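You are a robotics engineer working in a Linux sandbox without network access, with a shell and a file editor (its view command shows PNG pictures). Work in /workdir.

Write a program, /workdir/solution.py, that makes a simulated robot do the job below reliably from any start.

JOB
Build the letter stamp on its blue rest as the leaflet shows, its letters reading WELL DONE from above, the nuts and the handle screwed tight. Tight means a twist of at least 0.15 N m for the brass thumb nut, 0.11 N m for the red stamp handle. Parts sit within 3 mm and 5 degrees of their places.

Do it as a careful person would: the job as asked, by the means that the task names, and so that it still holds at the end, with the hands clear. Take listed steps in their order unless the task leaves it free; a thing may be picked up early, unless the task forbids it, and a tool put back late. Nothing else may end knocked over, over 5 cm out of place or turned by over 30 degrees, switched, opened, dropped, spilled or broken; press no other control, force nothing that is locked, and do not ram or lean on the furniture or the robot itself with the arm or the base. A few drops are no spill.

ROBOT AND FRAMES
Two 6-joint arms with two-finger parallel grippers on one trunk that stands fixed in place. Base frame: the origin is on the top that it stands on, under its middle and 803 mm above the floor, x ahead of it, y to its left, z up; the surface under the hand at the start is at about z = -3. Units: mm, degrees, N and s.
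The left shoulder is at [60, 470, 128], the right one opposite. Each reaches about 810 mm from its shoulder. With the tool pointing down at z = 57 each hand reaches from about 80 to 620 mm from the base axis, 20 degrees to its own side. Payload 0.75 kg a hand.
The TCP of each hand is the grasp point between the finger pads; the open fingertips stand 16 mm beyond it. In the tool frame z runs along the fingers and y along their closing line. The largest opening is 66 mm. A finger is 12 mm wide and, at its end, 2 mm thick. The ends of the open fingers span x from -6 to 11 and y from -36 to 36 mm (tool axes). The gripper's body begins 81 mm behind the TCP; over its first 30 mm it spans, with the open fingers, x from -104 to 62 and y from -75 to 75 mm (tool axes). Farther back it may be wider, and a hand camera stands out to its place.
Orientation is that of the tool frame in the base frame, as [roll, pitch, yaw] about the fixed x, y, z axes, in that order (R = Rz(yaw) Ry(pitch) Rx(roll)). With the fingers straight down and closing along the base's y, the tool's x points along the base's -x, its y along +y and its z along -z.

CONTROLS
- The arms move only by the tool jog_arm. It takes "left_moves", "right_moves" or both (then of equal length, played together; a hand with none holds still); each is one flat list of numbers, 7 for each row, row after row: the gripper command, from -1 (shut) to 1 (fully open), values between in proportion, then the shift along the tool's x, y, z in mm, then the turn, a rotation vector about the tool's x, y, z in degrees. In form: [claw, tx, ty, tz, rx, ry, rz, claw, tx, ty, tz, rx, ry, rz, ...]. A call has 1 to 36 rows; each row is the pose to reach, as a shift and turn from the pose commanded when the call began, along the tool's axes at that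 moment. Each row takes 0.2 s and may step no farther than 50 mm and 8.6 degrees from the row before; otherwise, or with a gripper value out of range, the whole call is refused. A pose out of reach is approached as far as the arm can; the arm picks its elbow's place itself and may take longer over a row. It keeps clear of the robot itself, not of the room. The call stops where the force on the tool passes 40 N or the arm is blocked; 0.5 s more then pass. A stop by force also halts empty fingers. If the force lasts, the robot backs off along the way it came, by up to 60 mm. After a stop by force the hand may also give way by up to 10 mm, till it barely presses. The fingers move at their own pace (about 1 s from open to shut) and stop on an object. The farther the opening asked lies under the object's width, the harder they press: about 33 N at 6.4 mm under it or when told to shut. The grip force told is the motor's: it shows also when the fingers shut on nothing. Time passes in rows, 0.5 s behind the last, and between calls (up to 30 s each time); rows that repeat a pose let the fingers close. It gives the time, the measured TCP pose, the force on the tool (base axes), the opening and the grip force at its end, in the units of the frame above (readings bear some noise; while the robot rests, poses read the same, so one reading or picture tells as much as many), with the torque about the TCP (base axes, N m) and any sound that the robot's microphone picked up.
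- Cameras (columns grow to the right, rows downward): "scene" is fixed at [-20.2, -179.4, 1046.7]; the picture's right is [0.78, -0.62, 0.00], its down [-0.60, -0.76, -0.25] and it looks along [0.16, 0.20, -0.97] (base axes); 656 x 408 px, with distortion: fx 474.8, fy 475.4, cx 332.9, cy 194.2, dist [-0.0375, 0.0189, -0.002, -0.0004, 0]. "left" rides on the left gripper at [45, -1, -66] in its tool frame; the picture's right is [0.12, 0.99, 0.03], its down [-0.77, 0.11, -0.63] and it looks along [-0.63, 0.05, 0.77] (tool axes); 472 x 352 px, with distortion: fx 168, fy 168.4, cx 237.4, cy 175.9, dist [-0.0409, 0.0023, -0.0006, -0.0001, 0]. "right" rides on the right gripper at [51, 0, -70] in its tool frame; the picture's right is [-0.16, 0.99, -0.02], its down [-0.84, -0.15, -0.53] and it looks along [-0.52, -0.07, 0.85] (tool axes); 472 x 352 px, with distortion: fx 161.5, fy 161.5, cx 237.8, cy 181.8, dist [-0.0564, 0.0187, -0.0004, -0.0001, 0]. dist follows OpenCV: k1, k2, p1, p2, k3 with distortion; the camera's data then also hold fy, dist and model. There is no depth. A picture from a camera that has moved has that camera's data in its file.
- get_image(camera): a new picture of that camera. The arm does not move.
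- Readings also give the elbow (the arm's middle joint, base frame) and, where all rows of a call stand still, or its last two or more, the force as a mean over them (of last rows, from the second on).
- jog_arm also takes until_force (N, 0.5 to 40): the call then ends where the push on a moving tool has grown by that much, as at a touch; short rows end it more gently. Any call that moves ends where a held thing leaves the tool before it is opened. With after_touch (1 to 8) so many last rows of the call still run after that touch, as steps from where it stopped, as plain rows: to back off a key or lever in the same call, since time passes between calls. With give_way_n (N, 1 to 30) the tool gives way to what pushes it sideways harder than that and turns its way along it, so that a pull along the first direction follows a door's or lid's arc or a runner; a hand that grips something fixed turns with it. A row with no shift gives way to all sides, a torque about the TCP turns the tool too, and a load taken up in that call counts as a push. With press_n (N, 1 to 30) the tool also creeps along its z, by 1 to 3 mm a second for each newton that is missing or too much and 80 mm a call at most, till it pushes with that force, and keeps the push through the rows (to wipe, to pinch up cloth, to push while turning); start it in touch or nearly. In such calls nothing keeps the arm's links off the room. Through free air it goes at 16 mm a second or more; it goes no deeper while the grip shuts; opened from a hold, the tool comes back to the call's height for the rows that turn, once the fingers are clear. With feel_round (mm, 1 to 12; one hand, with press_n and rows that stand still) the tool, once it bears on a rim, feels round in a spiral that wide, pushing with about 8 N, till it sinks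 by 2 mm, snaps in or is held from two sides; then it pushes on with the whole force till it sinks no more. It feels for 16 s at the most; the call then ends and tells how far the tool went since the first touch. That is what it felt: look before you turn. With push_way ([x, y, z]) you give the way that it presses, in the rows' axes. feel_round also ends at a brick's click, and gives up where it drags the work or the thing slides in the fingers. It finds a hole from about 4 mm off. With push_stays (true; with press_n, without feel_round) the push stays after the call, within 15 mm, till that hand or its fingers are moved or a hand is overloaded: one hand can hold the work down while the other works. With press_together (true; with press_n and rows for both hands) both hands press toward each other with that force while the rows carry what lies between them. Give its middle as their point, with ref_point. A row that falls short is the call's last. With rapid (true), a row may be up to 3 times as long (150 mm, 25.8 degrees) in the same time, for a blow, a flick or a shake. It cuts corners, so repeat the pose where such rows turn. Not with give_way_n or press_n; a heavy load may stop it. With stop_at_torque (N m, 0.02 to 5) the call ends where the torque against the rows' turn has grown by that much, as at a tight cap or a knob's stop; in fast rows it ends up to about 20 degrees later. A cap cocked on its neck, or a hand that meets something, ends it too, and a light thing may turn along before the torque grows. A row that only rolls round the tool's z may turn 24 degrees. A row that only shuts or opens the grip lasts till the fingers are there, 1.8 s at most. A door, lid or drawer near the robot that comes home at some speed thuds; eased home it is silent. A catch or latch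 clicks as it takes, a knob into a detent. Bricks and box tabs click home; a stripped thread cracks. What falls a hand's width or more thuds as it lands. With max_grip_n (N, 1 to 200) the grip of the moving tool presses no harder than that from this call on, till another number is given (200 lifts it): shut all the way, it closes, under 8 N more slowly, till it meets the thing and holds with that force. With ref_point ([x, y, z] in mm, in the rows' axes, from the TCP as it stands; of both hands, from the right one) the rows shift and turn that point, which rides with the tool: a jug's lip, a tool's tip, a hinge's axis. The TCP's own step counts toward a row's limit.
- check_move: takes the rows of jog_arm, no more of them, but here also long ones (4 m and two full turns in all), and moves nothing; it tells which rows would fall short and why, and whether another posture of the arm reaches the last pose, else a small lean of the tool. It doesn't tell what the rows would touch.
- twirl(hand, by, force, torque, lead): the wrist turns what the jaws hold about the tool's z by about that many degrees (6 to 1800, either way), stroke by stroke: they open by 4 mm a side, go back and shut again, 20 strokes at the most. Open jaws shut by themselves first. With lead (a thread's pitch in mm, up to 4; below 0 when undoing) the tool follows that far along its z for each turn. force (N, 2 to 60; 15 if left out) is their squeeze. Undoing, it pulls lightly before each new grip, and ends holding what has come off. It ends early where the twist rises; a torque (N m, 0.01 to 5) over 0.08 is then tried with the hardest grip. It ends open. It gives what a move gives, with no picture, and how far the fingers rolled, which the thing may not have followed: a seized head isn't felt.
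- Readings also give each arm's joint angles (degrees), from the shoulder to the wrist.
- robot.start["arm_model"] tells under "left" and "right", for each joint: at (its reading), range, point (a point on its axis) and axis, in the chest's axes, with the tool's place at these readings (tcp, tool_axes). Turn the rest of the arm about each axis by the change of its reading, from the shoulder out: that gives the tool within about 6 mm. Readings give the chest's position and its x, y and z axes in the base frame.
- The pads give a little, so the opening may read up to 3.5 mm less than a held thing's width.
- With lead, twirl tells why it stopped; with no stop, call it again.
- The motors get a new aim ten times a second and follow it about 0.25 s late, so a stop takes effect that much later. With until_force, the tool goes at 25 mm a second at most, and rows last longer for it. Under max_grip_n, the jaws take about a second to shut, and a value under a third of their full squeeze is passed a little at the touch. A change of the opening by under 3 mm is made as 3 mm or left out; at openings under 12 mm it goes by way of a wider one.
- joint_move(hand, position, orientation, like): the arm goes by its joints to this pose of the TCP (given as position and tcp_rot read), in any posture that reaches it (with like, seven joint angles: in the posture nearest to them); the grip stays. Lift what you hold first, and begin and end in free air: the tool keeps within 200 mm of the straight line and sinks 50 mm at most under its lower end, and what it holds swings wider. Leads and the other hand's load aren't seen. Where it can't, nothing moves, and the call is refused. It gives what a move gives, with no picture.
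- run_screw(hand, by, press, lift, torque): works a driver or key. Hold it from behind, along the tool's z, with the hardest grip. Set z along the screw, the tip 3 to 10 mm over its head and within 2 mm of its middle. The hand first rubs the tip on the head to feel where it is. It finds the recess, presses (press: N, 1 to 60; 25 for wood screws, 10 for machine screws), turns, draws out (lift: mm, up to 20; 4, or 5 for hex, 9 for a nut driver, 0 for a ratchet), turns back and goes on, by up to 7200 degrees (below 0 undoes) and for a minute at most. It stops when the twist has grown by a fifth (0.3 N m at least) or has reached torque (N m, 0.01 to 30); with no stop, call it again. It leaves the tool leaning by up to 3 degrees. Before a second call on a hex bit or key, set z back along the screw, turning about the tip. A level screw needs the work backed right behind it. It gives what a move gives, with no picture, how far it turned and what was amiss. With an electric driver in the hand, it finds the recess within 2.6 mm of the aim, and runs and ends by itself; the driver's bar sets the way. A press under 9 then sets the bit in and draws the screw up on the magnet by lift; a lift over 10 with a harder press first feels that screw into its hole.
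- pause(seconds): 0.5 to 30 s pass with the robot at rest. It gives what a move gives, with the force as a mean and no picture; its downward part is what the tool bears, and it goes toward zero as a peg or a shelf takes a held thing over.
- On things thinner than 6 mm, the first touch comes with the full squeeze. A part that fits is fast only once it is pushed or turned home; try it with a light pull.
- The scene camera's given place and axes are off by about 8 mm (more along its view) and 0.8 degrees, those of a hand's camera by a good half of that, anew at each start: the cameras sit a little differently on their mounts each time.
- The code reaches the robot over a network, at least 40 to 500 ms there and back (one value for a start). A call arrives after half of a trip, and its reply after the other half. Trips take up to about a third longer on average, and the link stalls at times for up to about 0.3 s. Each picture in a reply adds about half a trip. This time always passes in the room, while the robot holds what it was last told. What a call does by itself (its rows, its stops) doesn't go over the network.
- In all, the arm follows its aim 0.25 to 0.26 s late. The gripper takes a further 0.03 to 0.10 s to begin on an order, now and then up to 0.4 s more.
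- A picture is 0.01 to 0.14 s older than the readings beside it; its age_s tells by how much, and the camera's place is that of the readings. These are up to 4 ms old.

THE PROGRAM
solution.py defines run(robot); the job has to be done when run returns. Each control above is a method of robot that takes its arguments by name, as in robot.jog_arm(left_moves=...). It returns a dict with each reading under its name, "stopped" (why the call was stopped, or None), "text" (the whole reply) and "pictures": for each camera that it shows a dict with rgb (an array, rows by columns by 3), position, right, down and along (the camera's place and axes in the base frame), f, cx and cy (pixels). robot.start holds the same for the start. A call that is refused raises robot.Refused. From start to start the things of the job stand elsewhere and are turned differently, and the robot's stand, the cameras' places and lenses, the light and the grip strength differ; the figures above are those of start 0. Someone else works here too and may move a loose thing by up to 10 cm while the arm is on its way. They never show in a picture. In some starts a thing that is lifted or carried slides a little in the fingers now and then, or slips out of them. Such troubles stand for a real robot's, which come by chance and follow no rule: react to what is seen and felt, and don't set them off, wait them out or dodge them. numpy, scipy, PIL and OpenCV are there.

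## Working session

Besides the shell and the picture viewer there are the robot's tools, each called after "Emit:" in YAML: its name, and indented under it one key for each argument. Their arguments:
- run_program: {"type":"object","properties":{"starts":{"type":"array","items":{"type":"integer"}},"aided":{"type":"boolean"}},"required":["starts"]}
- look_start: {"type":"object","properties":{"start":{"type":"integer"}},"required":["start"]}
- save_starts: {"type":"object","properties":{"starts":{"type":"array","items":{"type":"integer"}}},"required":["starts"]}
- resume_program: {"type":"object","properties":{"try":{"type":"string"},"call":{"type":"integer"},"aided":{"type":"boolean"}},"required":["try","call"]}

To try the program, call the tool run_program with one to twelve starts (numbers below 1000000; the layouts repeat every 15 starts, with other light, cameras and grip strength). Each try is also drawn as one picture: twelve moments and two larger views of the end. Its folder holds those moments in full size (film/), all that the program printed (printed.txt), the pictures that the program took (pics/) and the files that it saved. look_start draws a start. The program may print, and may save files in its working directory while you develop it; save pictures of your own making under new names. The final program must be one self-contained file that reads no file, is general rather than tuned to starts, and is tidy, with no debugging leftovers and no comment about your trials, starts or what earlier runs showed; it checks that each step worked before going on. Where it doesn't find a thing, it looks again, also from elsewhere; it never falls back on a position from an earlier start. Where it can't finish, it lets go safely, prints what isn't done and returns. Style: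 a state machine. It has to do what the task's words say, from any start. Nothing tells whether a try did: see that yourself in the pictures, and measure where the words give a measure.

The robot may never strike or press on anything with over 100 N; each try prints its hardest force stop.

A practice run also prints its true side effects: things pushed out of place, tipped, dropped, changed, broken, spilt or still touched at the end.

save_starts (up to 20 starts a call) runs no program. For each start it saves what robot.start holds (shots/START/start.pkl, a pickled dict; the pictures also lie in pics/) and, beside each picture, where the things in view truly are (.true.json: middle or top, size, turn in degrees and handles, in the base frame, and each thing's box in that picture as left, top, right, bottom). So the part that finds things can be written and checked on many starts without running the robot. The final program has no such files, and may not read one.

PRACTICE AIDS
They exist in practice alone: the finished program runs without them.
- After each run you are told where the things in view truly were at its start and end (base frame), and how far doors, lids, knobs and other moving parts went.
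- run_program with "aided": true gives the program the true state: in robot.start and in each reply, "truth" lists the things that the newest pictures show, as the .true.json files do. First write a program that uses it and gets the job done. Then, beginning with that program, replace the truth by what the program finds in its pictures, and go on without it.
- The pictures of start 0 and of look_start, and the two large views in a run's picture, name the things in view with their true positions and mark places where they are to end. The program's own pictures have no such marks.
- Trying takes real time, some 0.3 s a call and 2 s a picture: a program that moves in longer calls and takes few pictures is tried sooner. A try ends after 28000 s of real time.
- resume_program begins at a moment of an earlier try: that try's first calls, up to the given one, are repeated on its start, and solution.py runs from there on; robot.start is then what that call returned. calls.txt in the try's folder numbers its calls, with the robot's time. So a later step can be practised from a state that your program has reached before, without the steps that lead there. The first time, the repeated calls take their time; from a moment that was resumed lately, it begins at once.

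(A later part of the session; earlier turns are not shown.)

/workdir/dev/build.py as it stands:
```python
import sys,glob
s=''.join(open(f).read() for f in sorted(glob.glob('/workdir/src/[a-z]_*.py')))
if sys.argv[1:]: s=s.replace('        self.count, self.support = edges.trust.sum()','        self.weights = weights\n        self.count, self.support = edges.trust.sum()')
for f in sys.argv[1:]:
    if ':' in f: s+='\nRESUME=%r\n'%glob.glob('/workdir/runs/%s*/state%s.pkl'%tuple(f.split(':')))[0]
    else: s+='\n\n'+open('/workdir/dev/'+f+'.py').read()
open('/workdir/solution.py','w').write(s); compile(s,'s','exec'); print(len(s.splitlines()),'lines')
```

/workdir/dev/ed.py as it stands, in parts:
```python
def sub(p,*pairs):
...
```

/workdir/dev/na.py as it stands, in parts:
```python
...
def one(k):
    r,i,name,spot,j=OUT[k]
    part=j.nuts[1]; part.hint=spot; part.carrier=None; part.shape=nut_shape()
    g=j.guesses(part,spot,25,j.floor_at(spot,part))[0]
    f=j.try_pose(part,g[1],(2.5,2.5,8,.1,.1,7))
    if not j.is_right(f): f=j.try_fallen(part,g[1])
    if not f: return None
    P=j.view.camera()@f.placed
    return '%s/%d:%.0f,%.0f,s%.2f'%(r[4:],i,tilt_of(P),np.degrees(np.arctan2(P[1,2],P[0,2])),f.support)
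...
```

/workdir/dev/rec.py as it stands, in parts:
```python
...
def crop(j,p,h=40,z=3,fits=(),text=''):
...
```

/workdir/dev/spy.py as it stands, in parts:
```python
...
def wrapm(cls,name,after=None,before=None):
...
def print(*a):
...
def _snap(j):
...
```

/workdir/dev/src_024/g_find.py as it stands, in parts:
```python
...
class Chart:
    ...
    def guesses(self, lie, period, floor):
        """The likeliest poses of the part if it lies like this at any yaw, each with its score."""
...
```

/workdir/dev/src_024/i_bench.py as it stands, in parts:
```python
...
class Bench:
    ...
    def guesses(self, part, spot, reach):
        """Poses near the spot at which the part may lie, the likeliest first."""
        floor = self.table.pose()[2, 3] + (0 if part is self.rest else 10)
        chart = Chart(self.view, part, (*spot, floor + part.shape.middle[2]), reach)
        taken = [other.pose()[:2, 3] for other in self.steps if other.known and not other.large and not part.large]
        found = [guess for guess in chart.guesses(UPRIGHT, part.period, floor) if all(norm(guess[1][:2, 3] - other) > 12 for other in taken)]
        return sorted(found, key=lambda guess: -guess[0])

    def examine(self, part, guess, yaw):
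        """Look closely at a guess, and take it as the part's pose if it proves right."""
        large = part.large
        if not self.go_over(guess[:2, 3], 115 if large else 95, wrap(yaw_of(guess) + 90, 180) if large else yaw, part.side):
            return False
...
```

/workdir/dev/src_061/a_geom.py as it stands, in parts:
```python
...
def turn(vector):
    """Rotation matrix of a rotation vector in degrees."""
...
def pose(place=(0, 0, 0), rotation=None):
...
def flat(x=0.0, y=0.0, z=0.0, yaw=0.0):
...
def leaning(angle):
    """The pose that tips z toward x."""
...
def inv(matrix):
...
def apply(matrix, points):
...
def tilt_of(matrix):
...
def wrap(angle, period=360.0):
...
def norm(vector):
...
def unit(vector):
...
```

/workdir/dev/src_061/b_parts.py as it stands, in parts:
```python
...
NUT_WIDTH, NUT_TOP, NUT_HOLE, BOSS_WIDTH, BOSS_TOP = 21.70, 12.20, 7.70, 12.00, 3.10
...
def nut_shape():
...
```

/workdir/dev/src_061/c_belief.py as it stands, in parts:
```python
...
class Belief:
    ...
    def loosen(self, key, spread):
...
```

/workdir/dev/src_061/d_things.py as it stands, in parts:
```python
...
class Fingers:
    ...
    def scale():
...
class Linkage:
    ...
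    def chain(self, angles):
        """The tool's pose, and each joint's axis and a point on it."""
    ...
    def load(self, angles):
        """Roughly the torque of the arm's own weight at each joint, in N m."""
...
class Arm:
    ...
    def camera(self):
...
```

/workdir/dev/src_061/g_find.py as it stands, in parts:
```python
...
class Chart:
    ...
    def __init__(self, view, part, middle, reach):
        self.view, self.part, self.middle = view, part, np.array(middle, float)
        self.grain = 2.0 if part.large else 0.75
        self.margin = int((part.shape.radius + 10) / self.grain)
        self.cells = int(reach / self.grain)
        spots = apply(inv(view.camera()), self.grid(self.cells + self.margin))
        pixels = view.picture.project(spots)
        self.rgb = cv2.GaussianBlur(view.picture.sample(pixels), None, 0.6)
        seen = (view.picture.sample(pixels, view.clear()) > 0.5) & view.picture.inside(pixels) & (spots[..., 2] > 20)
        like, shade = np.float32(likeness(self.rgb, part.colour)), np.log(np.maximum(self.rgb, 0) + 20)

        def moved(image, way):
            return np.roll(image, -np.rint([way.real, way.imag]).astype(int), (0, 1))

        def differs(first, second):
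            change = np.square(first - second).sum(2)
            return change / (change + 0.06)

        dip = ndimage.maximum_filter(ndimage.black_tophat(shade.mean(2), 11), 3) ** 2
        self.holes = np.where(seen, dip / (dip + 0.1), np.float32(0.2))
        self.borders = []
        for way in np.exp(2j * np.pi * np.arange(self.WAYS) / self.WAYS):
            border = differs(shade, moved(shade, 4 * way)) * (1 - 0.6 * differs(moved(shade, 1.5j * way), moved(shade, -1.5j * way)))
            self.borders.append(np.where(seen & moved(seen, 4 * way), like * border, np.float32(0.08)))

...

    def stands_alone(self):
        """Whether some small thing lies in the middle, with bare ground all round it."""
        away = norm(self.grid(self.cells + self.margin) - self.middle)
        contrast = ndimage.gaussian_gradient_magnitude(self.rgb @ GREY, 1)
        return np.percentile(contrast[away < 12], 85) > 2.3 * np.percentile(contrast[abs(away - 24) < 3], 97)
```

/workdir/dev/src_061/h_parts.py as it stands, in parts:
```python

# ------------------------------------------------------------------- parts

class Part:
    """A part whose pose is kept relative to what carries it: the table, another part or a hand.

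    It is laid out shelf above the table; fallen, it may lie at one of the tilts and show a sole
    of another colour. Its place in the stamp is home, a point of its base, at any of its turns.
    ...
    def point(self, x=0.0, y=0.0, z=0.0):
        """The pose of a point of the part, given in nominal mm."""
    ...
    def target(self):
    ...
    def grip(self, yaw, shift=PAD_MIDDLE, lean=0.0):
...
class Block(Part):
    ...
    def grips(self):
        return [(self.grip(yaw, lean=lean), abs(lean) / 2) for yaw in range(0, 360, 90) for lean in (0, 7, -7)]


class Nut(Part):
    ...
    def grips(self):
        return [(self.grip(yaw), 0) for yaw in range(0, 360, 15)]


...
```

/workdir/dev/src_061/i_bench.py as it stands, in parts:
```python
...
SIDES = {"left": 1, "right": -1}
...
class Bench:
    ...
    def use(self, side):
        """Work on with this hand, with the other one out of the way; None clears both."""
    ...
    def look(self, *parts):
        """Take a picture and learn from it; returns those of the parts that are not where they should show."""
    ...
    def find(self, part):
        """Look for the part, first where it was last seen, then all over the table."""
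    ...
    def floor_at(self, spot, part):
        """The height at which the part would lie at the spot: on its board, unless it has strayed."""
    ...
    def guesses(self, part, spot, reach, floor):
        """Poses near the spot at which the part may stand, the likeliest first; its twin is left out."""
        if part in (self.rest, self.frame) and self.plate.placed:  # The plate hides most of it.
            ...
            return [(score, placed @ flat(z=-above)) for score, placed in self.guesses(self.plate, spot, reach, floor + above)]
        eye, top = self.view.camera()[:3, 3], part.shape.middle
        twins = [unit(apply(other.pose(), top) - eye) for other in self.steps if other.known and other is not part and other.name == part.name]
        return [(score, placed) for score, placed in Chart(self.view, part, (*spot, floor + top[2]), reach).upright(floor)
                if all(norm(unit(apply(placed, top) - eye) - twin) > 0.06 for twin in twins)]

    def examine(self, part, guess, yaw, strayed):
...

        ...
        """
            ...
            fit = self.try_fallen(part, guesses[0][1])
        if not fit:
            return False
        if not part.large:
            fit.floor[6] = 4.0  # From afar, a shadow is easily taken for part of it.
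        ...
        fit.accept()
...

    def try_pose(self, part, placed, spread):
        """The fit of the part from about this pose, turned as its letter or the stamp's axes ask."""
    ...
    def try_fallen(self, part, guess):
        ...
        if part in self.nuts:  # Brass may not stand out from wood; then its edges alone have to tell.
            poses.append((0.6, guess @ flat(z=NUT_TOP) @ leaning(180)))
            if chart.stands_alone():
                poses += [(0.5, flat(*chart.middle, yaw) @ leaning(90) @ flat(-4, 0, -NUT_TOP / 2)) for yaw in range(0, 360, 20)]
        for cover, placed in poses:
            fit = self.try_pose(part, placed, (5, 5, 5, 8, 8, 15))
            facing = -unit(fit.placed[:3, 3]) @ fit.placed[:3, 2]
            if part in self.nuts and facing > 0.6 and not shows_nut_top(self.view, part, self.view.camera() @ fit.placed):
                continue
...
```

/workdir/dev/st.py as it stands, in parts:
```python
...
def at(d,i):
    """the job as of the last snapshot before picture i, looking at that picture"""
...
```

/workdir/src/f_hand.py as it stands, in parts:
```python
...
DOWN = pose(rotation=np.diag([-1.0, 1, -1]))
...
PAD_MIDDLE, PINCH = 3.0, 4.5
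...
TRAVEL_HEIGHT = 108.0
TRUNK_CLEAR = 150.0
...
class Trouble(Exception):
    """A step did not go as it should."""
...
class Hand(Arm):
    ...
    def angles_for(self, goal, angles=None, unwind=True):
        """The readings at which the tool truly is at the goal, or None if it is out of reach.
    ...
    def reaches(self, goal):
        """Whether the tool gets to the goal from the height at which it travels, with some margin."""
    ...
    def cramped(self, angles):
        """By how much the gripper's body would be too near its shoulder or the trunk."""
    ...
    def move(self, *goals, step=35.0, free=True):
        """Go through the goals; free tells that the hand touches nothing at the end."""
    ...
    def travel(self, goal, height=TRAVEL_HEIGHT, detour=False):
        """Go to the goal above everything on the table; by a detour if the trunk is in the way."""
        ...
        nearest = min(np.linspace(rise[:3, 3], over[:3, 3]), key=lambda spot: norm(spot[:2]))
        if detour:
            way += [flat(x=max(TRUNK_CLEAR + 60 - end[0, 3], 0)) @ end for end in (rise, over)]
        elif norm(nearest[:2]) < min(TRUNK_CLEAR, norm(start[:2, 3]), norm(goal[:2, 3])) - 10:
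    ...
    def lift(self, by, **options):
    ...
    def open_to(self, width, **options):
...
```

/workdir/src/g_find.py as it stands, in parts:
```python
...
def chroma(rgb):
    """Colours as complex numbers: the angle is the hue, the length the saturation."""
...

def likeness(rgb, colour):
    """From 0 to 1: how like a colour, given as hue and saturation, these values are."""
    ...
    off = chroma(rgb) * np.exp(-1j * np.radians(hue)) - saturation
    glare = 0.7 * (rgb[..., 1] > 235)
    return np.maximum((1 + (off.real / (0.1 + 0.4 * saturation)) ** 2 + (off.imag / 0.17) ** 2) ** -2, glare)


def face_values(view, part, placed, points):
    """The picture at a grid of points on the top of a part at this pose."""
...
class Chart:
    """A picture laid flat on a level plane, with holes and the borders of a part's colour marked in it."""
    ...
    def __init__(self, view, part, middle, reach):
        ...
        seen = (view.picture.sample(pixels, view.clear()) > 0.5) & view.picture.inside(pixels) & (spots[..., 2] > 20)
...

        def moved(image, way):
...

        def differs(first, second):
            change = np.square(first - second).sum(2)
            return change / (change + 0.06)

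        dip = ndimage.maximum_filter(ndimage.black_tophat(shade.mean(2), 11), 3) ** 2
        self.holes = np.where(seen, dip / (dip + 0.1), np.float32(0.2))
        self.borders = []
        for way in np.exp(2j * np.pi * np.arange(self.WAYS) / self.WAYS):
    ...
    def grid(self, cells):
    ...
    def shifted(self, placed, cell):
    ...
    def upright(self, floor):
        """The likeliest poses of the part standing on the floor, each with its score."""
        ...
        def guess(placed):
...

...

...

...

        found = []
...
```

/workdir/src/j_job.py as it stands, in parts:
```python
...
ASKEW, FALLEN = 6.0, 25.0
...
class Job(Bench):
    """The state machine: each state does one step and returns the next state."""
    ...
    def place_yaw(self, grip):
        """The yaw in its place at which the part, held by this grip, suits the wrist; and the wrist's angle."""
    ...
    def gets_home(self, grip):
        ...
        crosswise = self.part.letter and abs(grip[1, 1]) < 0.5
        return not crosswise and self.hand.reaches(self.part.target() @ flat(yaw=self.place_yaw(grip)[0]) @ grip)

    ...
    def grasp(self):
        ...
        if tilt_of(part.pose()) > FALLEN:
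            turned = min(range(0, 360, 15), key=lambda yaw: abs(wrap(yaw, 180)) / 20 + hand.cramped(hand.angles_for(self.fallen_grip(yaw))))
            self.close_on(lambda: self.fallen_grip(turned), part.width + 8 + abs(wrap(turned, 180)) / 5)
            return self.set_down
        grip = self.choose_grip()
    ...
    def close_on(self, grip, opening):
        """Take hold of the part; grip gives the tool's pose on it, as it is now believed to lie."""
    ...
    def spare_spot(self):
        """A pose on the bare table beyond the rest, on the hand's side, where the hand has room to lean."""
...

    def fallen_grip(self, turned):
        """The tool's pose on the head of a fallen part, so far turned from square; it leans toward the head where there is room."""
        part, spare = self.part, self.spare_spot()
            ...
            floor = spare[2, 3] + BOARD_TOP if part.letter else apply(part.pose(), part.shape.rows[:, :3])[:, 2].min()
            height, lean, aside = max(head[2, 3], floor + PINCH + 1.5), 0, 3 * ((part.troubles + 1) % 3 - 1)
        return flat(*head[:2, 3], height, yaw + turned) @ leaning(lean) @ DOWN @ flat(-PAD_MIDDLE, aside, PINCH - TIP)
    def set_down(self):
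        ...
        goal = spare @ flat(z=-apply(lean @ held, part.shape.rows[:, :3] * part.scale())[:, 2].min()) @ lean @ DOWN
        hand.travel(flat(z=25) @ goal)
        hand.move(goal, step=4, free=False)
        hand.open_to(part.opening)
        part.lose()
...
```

View /workdir/v/a.png

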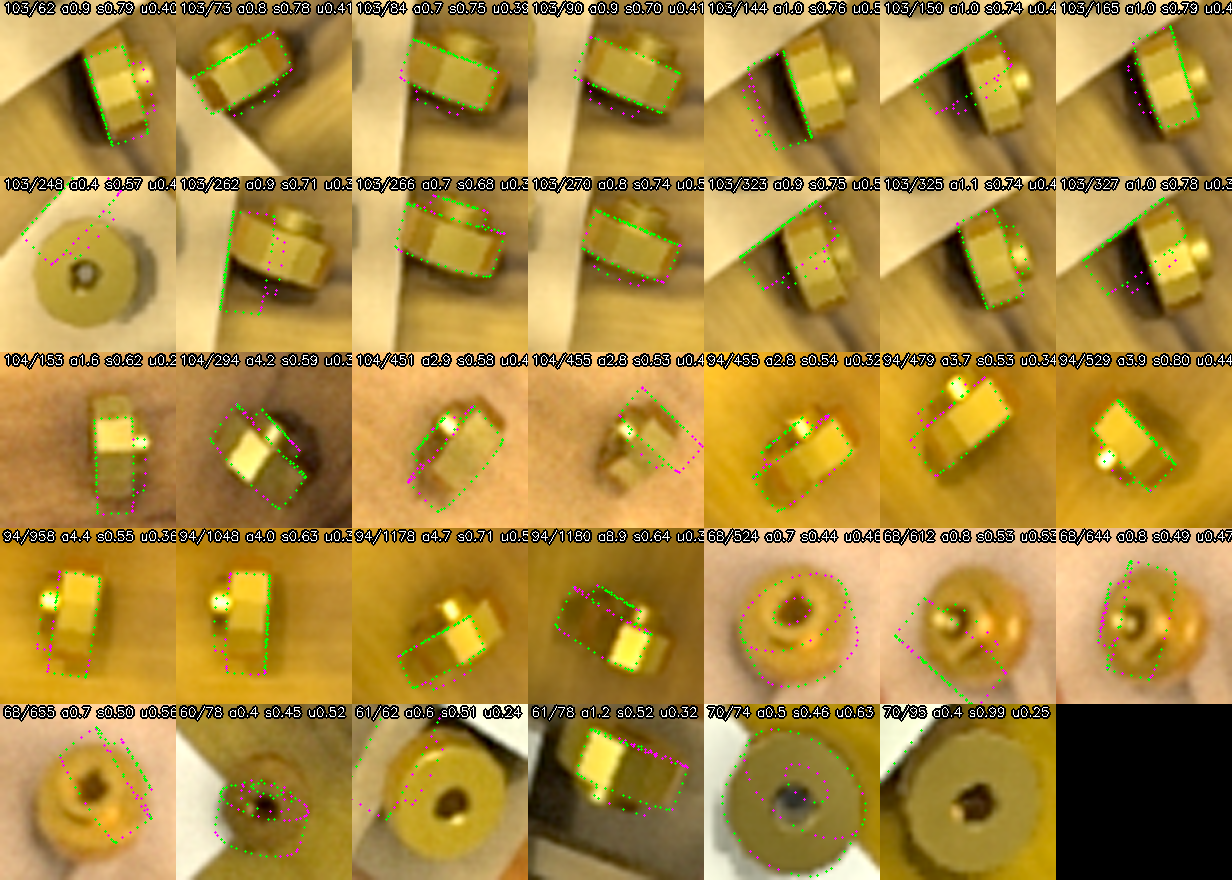

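```bash
cd /workdir && cat > /tmp/e.py <<'E'
exec(open('/workdir/dev/ed.py').read())
s=open('/workdir/src/g_find.py').read()
old=s[s.index('    def stands_alone(self):'):]
sub('g_find.py',(old,'''    def shades(self, placed, points):
        """The log of the picture at points of the part, for each shift of it from this pose."""
        eye, points, size = self.view.camera()[:3, 3], apply(placed, points * self.part.scale()), 2 * self.cells + 1
        spots = eye + (points - eye) * (self.middle[2] - eye[2]) / (points[..., 2:] - eye[2])
        cells = np.rint((spots - self.middle) / self.grain + self.margin).astype(int).clip(0, 2 * self.margin)
        windows = np.lib.stride_tricks.sliding_window_view(self.shade, (size, size, 3))
        return windows[cells[..., 0], cells[..., 1], 0]

    def on_rim(self):
        """The likeliest pose of a nut standing on its rim, with its score: a band of even facets, and the boss shining beside it."""
        def ring(width, heights):
            return np.array([[(-width / 2 * np.cos(angle), width / 2 * np.sin(angle), z) for z in heights] for angle in np.linspace(-0.9, 0.9, 11)])

        def differs(change):
            return 1 - 1 / (1 + np.square(change).sum(-1) / 0.04)

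        found = []
        for yaw in range(0, 360, 10):
            placed = flat(*self.middle, yaw) @ leaning(90) @ flat((NUT_TOP - NUT_WIDTH) / 2, 0, -NUT_TOP / 2)
            strip = self.shades(placed, ring(NUT_WIDTH, np.linspace(BOSS_TOP - 1.5, NUT_TOP + 1.5, 5)))
            facets = strip[:, 1:-1].mean(1)
            steps = differs(np.diff(strip, axis=1)).mean(0)
            score = np.sqrt(steps[0] * steps[3] * differs(facets[3:] - facets[:-3]).mean(0)) * (1 - steps[1]) * (1 - steps[2])
            boss, opposite = self.shades(placed, ring(BOSS_WIDTH, (1, NUT_TOP + 2))).mean(-1).max(0)
            score *= 1 + 0.3 * np.tanh(2 * (boss - opposite))
            found.append((score.max(), self.shifted(placed, np.unravel_index(score.argmax(), score.shape))))
        return max(found, key=by_score)
'''),
("        like, shade = np.float32(likeness(self.rgb, part.colour)), np.log(np.maximum(self.rgb, 0) + 20)\n",
 "        like = np.float32(likeness(self.rgb, part.colour))\n        shade = self.shade = np.log(np.maximum(self.rgb, 0) + 20)\n"))
E
python /tmp/e.py; cat > dev/nf.py <<'E'
exec(open('/workdir/dev/st.py').read())
import multiprocessing as mp
OUT=sum((pickle.load(open(f,'rb')) for f in sorted(glob.glob('/tmp/nuts[2-9].pkl'))),[])
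def one(k):
    r,i,name,spot,j=OUT[k]
    part=j.nuts[1]; part.hint=spot; part.carrier=None; part.shape=nut_shape()
    g=j.guesses(part,spot,25,j.floor_at(spot,part))[0]
    c=Chart(j.view,part,apply(g[1],part.shape.middle/2),20)
    t=time.time(); s,P=c.on_rim(); t=time.time()-t
    f=j.try_pose(part,P,(1.5,1.5,1.5,4,4,15))
    return s,'%s/%d/%s%d'%(r[4:],i,name[0][0],name[1]),crop(j,apply(P,(0,0,6)),19,4,[f],'%s/%d %.2f s%.2f'%(r[4:],i,s,f.support)),t
R=sorted(mp.Pool(2).map(one,range(len(OUT))),key=lambda x:-x[0])
print(len(R),R[0][3],*['%.2f:%s'%x[:2] for k,x in enumerate(R) if k<45 or x[1].endswith('b90')])
grid([x[2] for x in R[:40]],8)
E
OMP_NUM_THREADS=1 python dev/nf.py
```

```text
234 0.16027617454528809 0.59:103/150/b90 0.57:103/92/n0 0.57:103/248/b90 0.57:61/78/b90 0.57:103/327/b90 0.55:103/90/b90 0.54:103/165/b90 0.53:103/262/b90 0.52:103/62/b90 0.52:103/73/b90 0.52:103/84/b90 0.52:94/1178/b90 0.52:94/498/n0 0.50:103/217/n0 0.50:94/961/n0 0.50:103/325/b90 0.49:104/153/b90 0.49:94/837/n0 0.49:103/323/b90 0.49:103/214/o0 0.49:103/144/b90 0.48:94/905/n0 0.48:103/266/b90 0.48:94/529/b90 0.48:94/496/n0 0.48:94/990/n0 0.48:103/270/b90 0.47:94/1048/b90 0.47:94/552/n0 0.47:94/455/b90 0.46:104/455/b90 0.46:104/207/n0 0.46:104/182/b0 0.46:94/1180/b90 0.46:94/690/n0 0.46:104/287/b0 0.45:94/582/n0 0.45:104/242/b0 0.44:94/479/b90 0.44:104/209/n0 0.43:94/958/b90 0.43:104/155/n0 0.43:104/280/y0 0.42:103/173/n0 0.42:104/262/b0 0.41:104/451/b90 0.40:104/294/b90
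```

View /workdir/v/a.png

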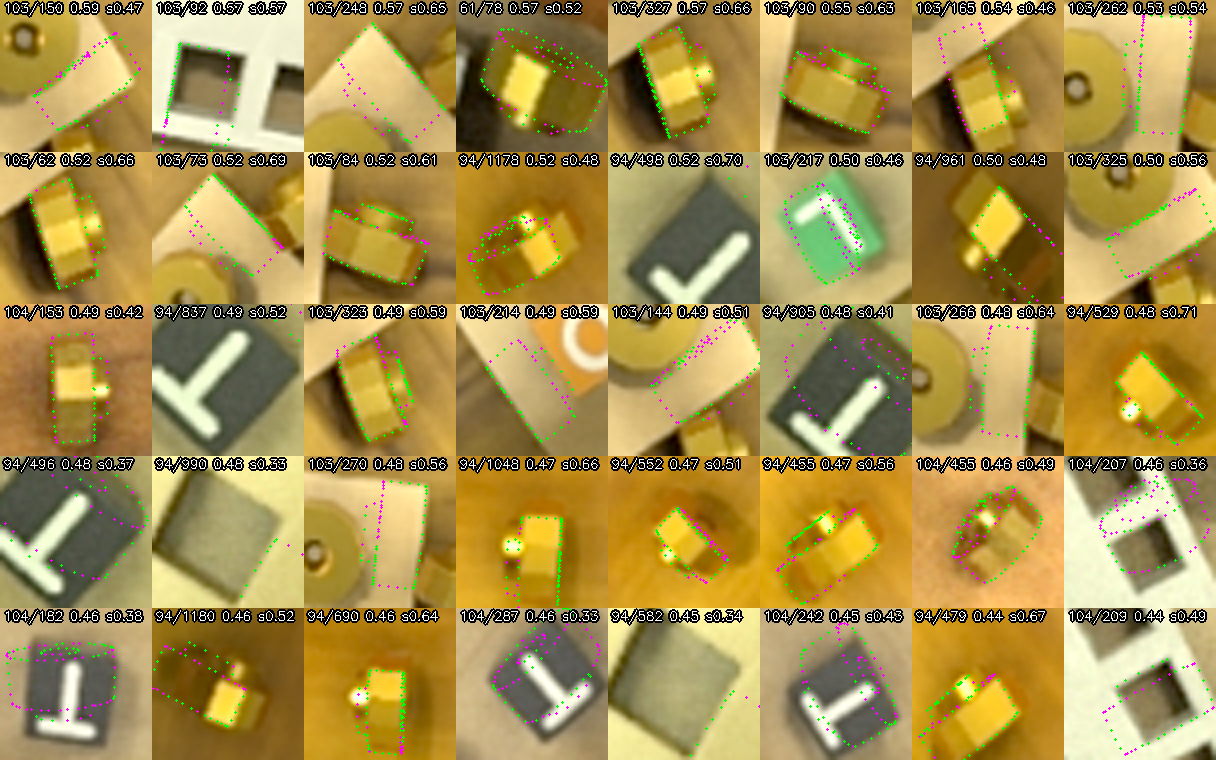

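```bash
cd /workdir && cat > /tmp/e.py <<'E'
exec(open('/workdir/dev/ed.py').read())
s=open('/workdir/src/g_find.py').read()
old=s[s.index('    def on_rim(self):'):]
sub('g_find.py',(old,'''    def on_rim(self):
        """The likeliest pose of a nut standing on its rim, with its score: a band of even facets, and the boss shining beside it."""
        def ring(width, heights, angles=np.linspace(-0.8, 0.8, 9)):
            return np.array([[(-width / 2 * np.cos(angle), width / 2 * np.sin(angle), z) for z in heights] for angle in angles])

        found, across = [], np.linspace(BOSS_TOP - 1.5, NUT_TOP + 1.5, 5)
        for yaw in range(0, 360, 10):
            placed = flat(*self.middle, yaw) @ leaning(90) @ flat((NUT_TOP - NUT_WIDTH) / 2, 0, -NUT_TOP / 2)
            x, y, _ = -apply(inv(placed), self.view.camera()[:3, 3])
            placed = placed @ flat(yaw=np.degrees(np.arctan2(y, x)))
            band = self.shades(placed, ring(NUT_WIDTH, across))
            facets, steps = band[:, 1:-1].mean(1), differs(band[:, 1:], band[:, :-1]).mean(0)
            ends = differs(*(self.shades(placed, ring(NUT_WIDTH + way, across[1:-1], (-1.57, 1.57))) for way in (-3, 3))).mean(1)
            score = (steps[0] * steps[3] * np.sqrt(ends.prod(0) * differs(facets[4], facets[::8]).prod(0))) ** 0.25
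            score *= (1 - steps[1]) * (1 - steps[2]) * np.minimum(3 * likeness(np.exp(facets) - 20, self.part.colour, 0), 1).mean(0)
            boss, opposite = self.shades(placed, ring(BOSS_WIDTH, (1, NUT_TOP + 2))).mean(-1).max(0)
            score *= 1 + 0.3 * np.tanh(2 * (boss - opposite))
            found.append((score.max(), self.shifted(placed, np.unravel_index(score.argmax(), score.shape))))
        return max(found, key=by_score)
'''),
('''        def differs(first, second):
            change = np.square(first - second).sum(2)
            return change / (change + 0.06)

''',''),
('''def face_values(''','''def differs(first, second):
    """From 0 to 1: how unlike two colours are, given as logarithms."""
    change = np.square(first - second).sum(-1)
    return change / (change + 0.06)


def face_values('''),
('def likeness(rgb, colour):','def likeness(rgb, colour, glare=0.7):'),
('''    glare = 0.7 * (rgb[..., 1] > 235)
''',''),('** -2, glare)','** -2, glare * (rgb[..., 1] > 235))'))
E
python /tmp/e.py; sed -i 's/(1.5,1.5,1.5,4,4,15)/(1,1,1,3,3,15)/' dev/nf.py; OMP_NUM_THREADS=1 python dev/nf.py
```

```text
234 0.19597172737121582 0.74:103/262/b90 0.73:103/84/b90 0.72:103/90/b90 0.71:61/78/b90 0.70:103/327/b90 0.69:103/150/b90 0.66:103/62/b90 0.66:103/248/b90 0.65:103/266/b90 0.64:104/153/b90 0.64:103/165/b90 0.62:103/323/b90 0.62:103/144/b90 0.62:104/451/b90 0.61:103/325/b90 0.60:103/73/b90 0.59:94/1048/b90 0.58:104/294/b90 0.58:70/138/n0 0.55:94/529/b90 0.55:94/455/b90 0.55:104/455/b90 0.54:70/128/n0 0.54:103/270/b90 0.53:94/1178/b90 0.52:94/690/n0 0.52:103/214/o0 0.52:94/1180/b90 0.52:103/92/n0 0.52:94/958/b90 0.50:94/990/n0 0.50:94/775/n0 0.49:104/280/y0 0.49:94/552/n0 0.49:103/187/o0 0.49:103/189/y0 0.49:61/62/b24 0.49:103/306/y0 0.48:104/145/n0 0.48:103/173/n0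 0.48:103/360/o0 0.48:94/479/b90 0.48:94/961/n0 0.48:70/95/b13 0.48:103/123/y0
```

View /workdir/v/a.png

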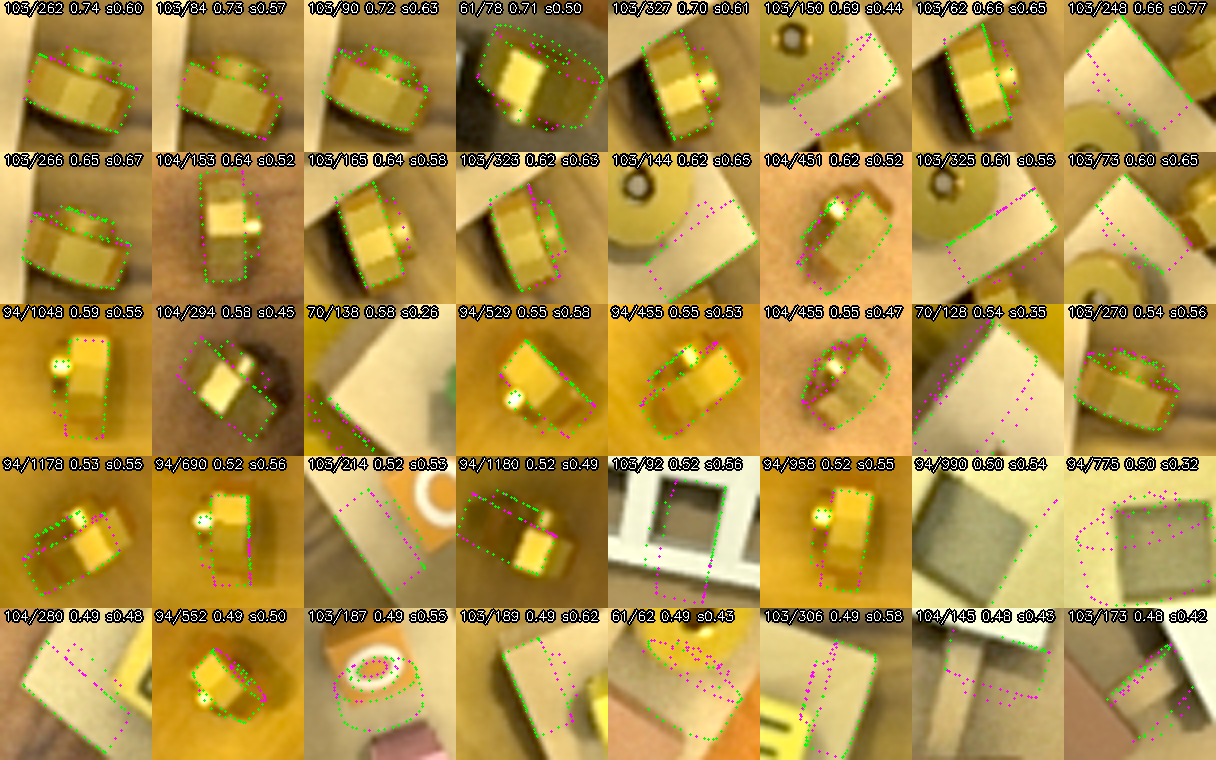

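```bash
cd /workdir && cat > /tmp/e.py <<'E'
exec(open('/workdir/dev/ed.py').read())
sub('g_find.py',
('''            score *= (1 - steps[1]) * (1 - steps[2]) * np.minimum(3 * likeness(np.exp(facets) - 20, self.part.colour, 0), 1).mean(0)
''','''            tint = chroma(np.exp(facets) - 20) * np.exp(-1j * np.radians(self.part.colour[0]))
            score *= (1 - steps[1]) * (1 - steps[2]) * np.clip(2.5 * tint.real - abs(tint.imag) - 0.25, 0, 1).mean(0)
'''),
('def likeness(rgb, colour, glare=0.7):','def likeness(rgb, colour):'),
('''    return (1 + (off.real / (0.1''','''    return (1 + (off.real / (0.1''') if 0 else ('''    return np.maximum((1 + (off.real''','''    glare = 0.7 * (rgb[..., 1] > 235)
    return np.maximum((1 + (off.real'''),('** -2, glare * (rgb[..., 1] > 235))','** -2, glare)'))
E
python /tmp/e.py; OMP_NUM_THREADS=1 python dev/nf.py
```

```text
234 0.20355629920959473 0.74:103/262/b90 0.73:103/84/b90 0.72:103/90/b90 0.71:61/78/b90 0.70:103/327/b90 0.66:103/62/b90 0.66:104/451/b90 0.65:103/266/b90 0.64:104/153/b90 0.64:103/165/b90 0.62:103/323/b90 0.62:103/144/b90 0.62:103/150/b90 0.60:103/325/b90 0.60:94/1048/b90 0.59:94/529/b90 0.58:104/294/b90 0.58:103/73/b90 0.57:94/1178/b90 0.57:94/455/b90 0.56:104/455/b90 0.55:103/248/b90 0.55:94/1180/b90 0.54:103/270/b90 0.53:94/465/n0 0.53:94/958/b90 0.53:94/552/n0 0.53:94/690/n0 0.52:94/961/n0 0.50:94/479/b90 0.48:70/95/b13 0.48:70/138/n0 0.48:103/123/y0 0.47:94/547/n0 0.47:94/518/n0 0.46:70/74/b1 0.46:94/556/n0 0.46:103/187/o0 0.45:70/143/y0 0.45:61/62/b24 0.44:104/246/y0 0.44:103/189/y0 0.44:94/588/n0 0.44:103/306/y0 0.43:103/354/y0
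```

```bash
cd /workdir && cat > /tmp/e.py <<'E'
exec(open('/workdir/dev/ed.py').read())
sub('i_bench.py',
('''            poses.append((0.6, guess @ flat(z=NUT_TOP) @ leaning(180)))
            if chart.stands_alone():
                poses += [(0.5, flat(*chart.middle, yaw) @ leaning(90) @ flat(-4, 0, -NUT_TOP / 2)) for yaw in range(0, 360, 20)]
''','''            poses.append((0.6, guess @ flat(z=NUT_TOP) @ leaning(180)))
            score, placed = chart.on_rim()
            if score > 0.49:
                fit = self.try_pose(part, placed, (1, 1, 1, 3, 3, 15))
                self.belief.loosen(part, (5, 3, 3, 4, 0, 0))
                return fit
'''),
('''        if not fit:
            return False
''','''        if not fit or self.is_twin(part, self.view.camera() @ fit.placed, 0.08):
            return False
'''),
('''        eye, top = self.view.camera()[:3, 3], part.shape.middle
        twins = [unit(apply(other.pose(), top) - eye) for other in self.steps if other.known and other is not part and other.name == part.name]
        return [(score, placed) for score, placed in Chart(self.view, part, (*spot, floor + top[2]), reach).upright(floor)
                if all(norm(unit(apply(placed, top) - eye) - twin) > 0.06 for twin in twins)]
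''','''        chart = Chart(self.view, part, (*spot, floor + part.shape.middle[2]), reach)
        return [guess for guess in chart.upright(floor) if not self.is_twin(part, guess[1])]

    def is_twin(self, part, placed):
        """Whether what shows at this pose is another part of its kind."""
        eye, top = self.view.camera()[:3, 3], part.shape.middle
        return any(norm(unit(apply(placed, top) - eye) - unit(apply(other.pose(), top) - eye)) < 0.06
                   for other in self.steps if other.known and other is not part and other.name == part.name)
'''))
sub('i_bench.py',('self.view.camera() @ fit.placed, 0.08)','self.view.camera() @ fit.placed)'))
sub('f_hand.py',('''        if detour:
            way +=''','''        if detour or min(norm(start[:2, 3]), norm(goal[:2, 3])) < TRUNK_CLEAR - 42:
            way +='''))
sub('h_parts.py',
('''        return [(self.grip(yaw, lean=lean), abs(lean) / 2) for yaw in range(0, 360, 90) for lean in (0, 7, -7)]''',
'''        return [(self.grip(yaw, lean=lean), (lean / 4) ** 2) for yaw in range(0, 360, 90) for lean in LEANS + (7, -7)]'''),
('''        return [(self.grip(yaw), 0) for yaw in range(0, 360, 15)]''','''        return [(self.grip(yaw, lean=lean), (lean / 4) ** 2) for yaw in range(0, 360, 15) for lean in LEANS]'''),
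('''------ parts

''','''------ parts

LEANS = (0, 32, -32)  # Close by the trunk, only a leaning hand gets at a part.


'''))
sub('j_job.py',
('''        return not crosswise and self.hand.reaches(self.part.target() @ flat(yaw=self.place_yaw(grip)[0]) @ grip)''',
'''        goal = self.part.target() @ flat(yaw=self.place_yaw(grip)[0]) @ grip
        return not crosswise and tilt_of(grip @ DOWN) < FALLEN and self.hand.reaches(goal)'''),
('''            turned = min(range(0, 360, 15), key=lambda yaw: abs(wrap(yaw, 180)) / 20 + hand.cramped(hand.angles_for(self.fallen_grip(yaw))))
            self.close_on(lambda: self.fallen_grip(turned), part.width + 8 + abs(wrap(turned, 180)) / 5)
''','''            turned, lean = min(itertools.product(range(0, 360, 15), LEANS),
                               key=lambda way: abs(wrap(way[0], 180)) / 20 + abs(way[1]) / 12 + hand.cramped(hand.angles_for(self.fallen_grip(*way))))
            self.close_on(lambda: self.fallen_grip(turned, lean), part.width + 8 + abs(wrap(turned, 180)) / 5)
'''),
('''    def fallen_grip(self, turned):
        """The tool's pose on the head of a fallen part, so far turned from square; it leans toward the head where there is room."""''',
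'''    def fallen_grip(self, turned, lean):
        """The tool's pose across the head of a fallen part, turned and leaning so far; at the spare spot it leans toward the head."""'''),
('''            height, lean, aside = max(head[2, 3], floor + PINCH + 1.5), 0, 3 * ((part.troubles + 1) % 3 - 1)''',
'''            height, aside = max(head[2, 3], floor + PINCH + 1.5 + abs(lean) / 20), 3 * ((part.troubles + 1) % 3 - 1)'''))
E
python /tmp/e.py; sed -i "s#^OUT=.*#OUT=sum((pickle.load(open(f,'rb')) for f in sorted(glob.glob('/tmp/nuts[2-9].pkl'))),[])#; s#    if not f: return None#    if not f or j.is_twin(part,j.view.camera()@f.placed): return None#" dev/na.py; OMP_NUM_THREADS=1 python dev/na.py
cat > /tmp/t.py <<'E'
exec(open('/workdir/dev/st.py').read())
d='/workdir/runs/067_start104'
j,T=at(d,393); h=j.hand; print(h.angles, h.pose()[:3,3])
spare=j.spare_spot()
for lean in (-52,0,36):
    goal=flat(z=25)@spare@flat(z=14)@leaning(lean)@DOWN
    h.follow=lambda path,**k:(print('ok',len(path),path[-1]),1/0)
    try: h.travel(goal)
    except Exception as e: print(lean,repr(e))
E
OMP_NUM_THREADS=1 python /tmp/t.py
```

```text
(('brass', 0), False) 4/4 104/127:0,75,s0.66 104/318:3,137,s0.49 104/338:0,-6,s0.59 119/94:1,-168,s0.81
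(('brass', 1), False) 1/1 70/74:1,-118,s0.78
(('brass', 13), False) 1/1 70/95:0,25,s0.54
(('brass', 24), False) 0/1
(('brass', 90), False) 19/19 61/78:88,97,s0.50 103/62:89,-19,s0.66 103/73:90,-19,s0.66 103/84:83,-19,s0.63 103/90:88,-21,s0.63 103/144:90,-18,s0.66 103/150:87,-17,s0.62 103/165:87,-18,s0.58 103/248:1,-46,s0.81 103/262:86,-16,s0.56 103/266:84,-18,s0.65 103/270:86,-18,s0.56 103/323:88,-19,s0.62 103/325:86,-17,s0.67 103/327:90,-17,s0.61 104/153:93,-93,s0.44 104/294:84,-97,s0.50 104/451:86,85,s0.49 104/455:90,87,s0.47
(('brass', 90), True) 7/7 94/455:86,89,s0.59 94/479:91,89,s0.54 94/529:94,87,s0.74 94/958:88,90,s0.56 94/1048:92,90,s0.56 94/1178:86,78,s0.54 94/1180:83,81,s0.63
(('brass', 143), False) 4/4 68/524:142,55,s0.61 68/612:157,-4,s0.58 68/644:151,56,s0.60 68/655:141,55,s0.61
(('brass', 179), False) 1/1 60/78:176,138,s0.51
(('brass', 180), False) 15/15 62/101:172,60,s0.53 62/114:167,-103,s0.62 62/158:160,55,s0.63 62/170:178,-156,s0.62 62/182:179,-80,s0.70 62/255:168,16,s0.50 104/431:178,-126,s0.56 116/59:171,43,s0.66 116/76:179,-150,s0.73 116/91:176,114,s0.52 119/115:172,29,s0.69 119/131:180,-62,s0.87 119/142:163,47,s0.71 119/160:173,8,s0.66 119/176:178,-148,s0.83
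(('other', 0), False) 4/93 60/106:169,50,s0.55 103/92:161,37,s0.56 103/189:154,-120,s0.59 103/354:170,-85,s0.58
(('other', 0), True) 6/88 94/465:92,98,s0.22 94/481:2,-76,s0.81 94/549:4,-172,s0.75 94/552:104,82,s0.62 94/690:98,90,s0.53 94/961:89,87,s0.46
[  95.62   16.66  111.7     2.45   51.41 -172.41] [ 19.32 -93.36  10.93]
ok 149 [  43.65    8.68  140.76  108.24   36.29 -140.14]
-52 ZeroDivisionError('division by zero')
ok 138 [ 60.81  14.94 109.15   2.54  56.08 -27.32]
0 ZeroDivisionError('division by zero')
ok 139 [ 67.44  35.89  81.9  -10.34  96.19 -18.11]
36 ZeroDivisionError('division by zero')
```

```bash
cd /workdir && cat > /tmp/e.py <<'E'
exec(open('/workdir/dev/ed.py').read())
sub('j_job.py',('''        hand.travel(flat(z=25) @ goal)
        hand.move(goal, step=4, free=False)
''','''        hand.travel(spare @ flat(z=TRAVEL_HEIGHT + 10) @ DOWN)
        hand.travel(flat(z=25) @ goal)
        hand.move(goal, step=4, free=False)
'''))
E
python /tmp/e.py
cat > /tmp/t.py <<'E'
exec(open('/workdir/dev/st.py').read())
import multiprocessing as mp
OUT=sum((pickle.load(open(f,'rb')) for f in sorted(glob.glob('/tmp/nuts[2-9].pkl'))),[])
def one(k):
    r,i,name,spot,j=OUT[k]
    part=j.nuts[1]; part.hint=spot; part.carrier=None; part.shape=nut_shape()
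    g=j.guesses(part,spot,25,j.floor_at(spot,part))[0][1]
    u=j.try_pose(part,g@flat(z=NUT_TOP)@leaning(180),(5,5,5,8,8,15))
    if u.support<.45: return
    P=j.view.camera()@u.placed
    L=likeness(face_values(j.view,part,P@flat(z=BOSS_TOP-NUT_TOP),part.skin[None]),part.colour)
    return np.percentile(L,25),'%s/%d/%s%d'%(r[4:],i,name[0][0],name[1])
print(*['%.2f:%s'%x for x in sorted(filter(None,mp.Pool(2).map(one,range(len(OUT)))))])
d='/workdir/runs/067_start104'
j,T=at(d,393)
for side in SIDES:
  j.hand=h=j.hands[side]; a0=h.angles.copy()
  for x in range(215,370,25):
    spare=flat(x,135*SIDES[side],-4,-90*SIDES[side]); row=[]
    for lean in (-52,-30,36):
        h.angles=h.angles_for(spare@flat(z=118)@DOWN,a0); h.read=h.linkage.chain(h.angles)[0]
        goal=flat(z=25)@spare@flat(z=14)@leaning(lean)@DOWN
        h.follow=lambda path,**k:(row.append(len(path)),1/0)
        try: h.travel(goal)
        except ZeroDivisionError: pass
        except Exception as e: row.append('X')
    print(side,x,row,end='; ')
E
OMP_NUM_THREADS=1 python /tmp/t.py
```

```text
0.12:103/92/n0 0.23:103/187/o0 0.24:103/360/o0 0.24:103/214/o0 0.33:103/165/b90 0.33:103/73/b90 0.36:68/644/b143 0.36:62/101/b180 0.38:68/612/b143 0.40:94/1178/b90 0.42:60/106/n0 0.44:103/123/y0 0.45:103/248/b90 0.45:68/655/b143 0.45:62/182/b180 0.45:62/158/b180 0.46:103/203/y0 0.48:103/306/y0 0.48:103/270/b90 0.48:119/160/b180 0.49:119/115/b180 0.51:62/255/b180 0.53:103/287/y0 0.53:62/170/b180 0.54:103/100/y0 0.55:103/354/y0 0.57:60/137/n0 0.57:103/128/y0 0.59:62/114/b180 0.59:103/303/y0 0.61:103/189/y0 0.61:103/179/y0 0.62:103/181/y0 0.63:103/206/y0 0.63:68/69/y0 0.64:68/67/y0 0.64:116/91/b180 0.66:68/63/y0 0.67:68/98/y0 0.67:68/96/y0 0.68:119/142/b180 0.68:104/431/b180 0.69:119/176/b180 0.69:104/246/y0 0.71:119/94/b0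 0.71:119/131/b180 0.71:68/57/y0 0.72:116/76/b180 0.72:116/59/b180 0.74:56/77/y0 0.74:104/338/b0 0.81:56/79/y0 0.83:104/267/y0 0.84:61/99/y0 0.84:104/219/y0 0.85:104/280/y0 0.86:104/471/y0 0.87:104/165/y0 0.87:104/217/y0 0.87:70/143/y0 0.88:104/463/y0 0.88:104/227/y0 0.98:70/74/b1
left 215 [28, 16, 16]; left 240 [28, 16, 16]; left 265 [27, 16, 16]; left 290 [26, 16, 16]; left 315 [26, 16, 16]; left 340 [25, 16, 16]; left 365 [25, 16, 16]; right 215 [28, 16, 16]; right 240 [27, 16, 16]; right 265 [27, 16, 16]; right 290 [26, 16, 16]; right 315 [26, 16, 16]; right 340 [25, 16, 17]; right 365 [25, 16, 17]; 
```

```bash
cd /workdir && cat > dev/xn.py <<'E'
# drop a part near the trunk again and again: nut twice, then a letter
rng=np.random.default_rng(int(_time.time()*1000)%9999); N=[0]
def tru(j):
    p=j.part; c=p.pose()[:2,3] if p.known else p.hint
    T=[t for t in TRUTH[0] if ('red letter' if p.letter else 'thumb nut') in t['name'] and 'centre' in t]
    t=min(T,key=lambda t:norm(t['centre'][:2]-c),default=None)
    return t and (t['centre'],t['tilt'])
def choose(j):
    _snap(j)
    for j.part in (j.frame,j.plate,j.nuts[1],j.blocks[0] if N[0]%5==4 or (N[0]%5==0 and N[0]) else j.nuts[0]):
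        if not j.part.known:
            j.find(j.part)
            if j.part.hint is not None: _print(len(LOG)-1,'found',j.part.name,fm(j.part.point(z=6)[:3,3],0),'tilt %.0f'%tilt_of(j.part.pose()),'true',tru(j))
    if _time.time()-T0>1500: return j.finish
    j.use(j.part.side); return j.grasp
T0=_time.time()
Job.choose=choose
def carry(j):
    p=j.part; h=j.hand; h.lift(25,step=12); N[0]+=1; p.troubles=0; p.set_downs=0; p.failed_grips=[]
    g=h.pose(); g[2,3]=TRAVEL_HEIGHT; h.move(g); j.look(p); _print(len(LOG)-1,'held tilt %.0f'%tilt_of(p.pose()),tru(j))
    b=SIDES[h.side]*rng.uniform(60,90); r=rng.uniform(112,135); u=np.array([np.cos(np.radians(b)),np.sin(np.radians(b))])
    g=min((flat(*r*u,60,y)@DOWN for y in range(0,360,15)),key=lambda g:h.cramped(h.angles_for(g))+abs(h.angles_for(g)[5])/100); h.travel(g)
    h.move(pose(g[:3,3],turn(rng.uniform(10,30)*np.array([-u[1],u[0],0]))@g[:3,:3]))
    h.open_to(p.opening); raise Trouble('dropped')
Job.carry=carry
def _sd(j): _print(len(LOG)-1,'set down')
wrapm(Job,'set_down',None,_sd)
Job.gets_home=lambda j,g:tilt_of(g@DOWN)<25
E
python dev/build.py spy xn
```

```text
2127 lines
```

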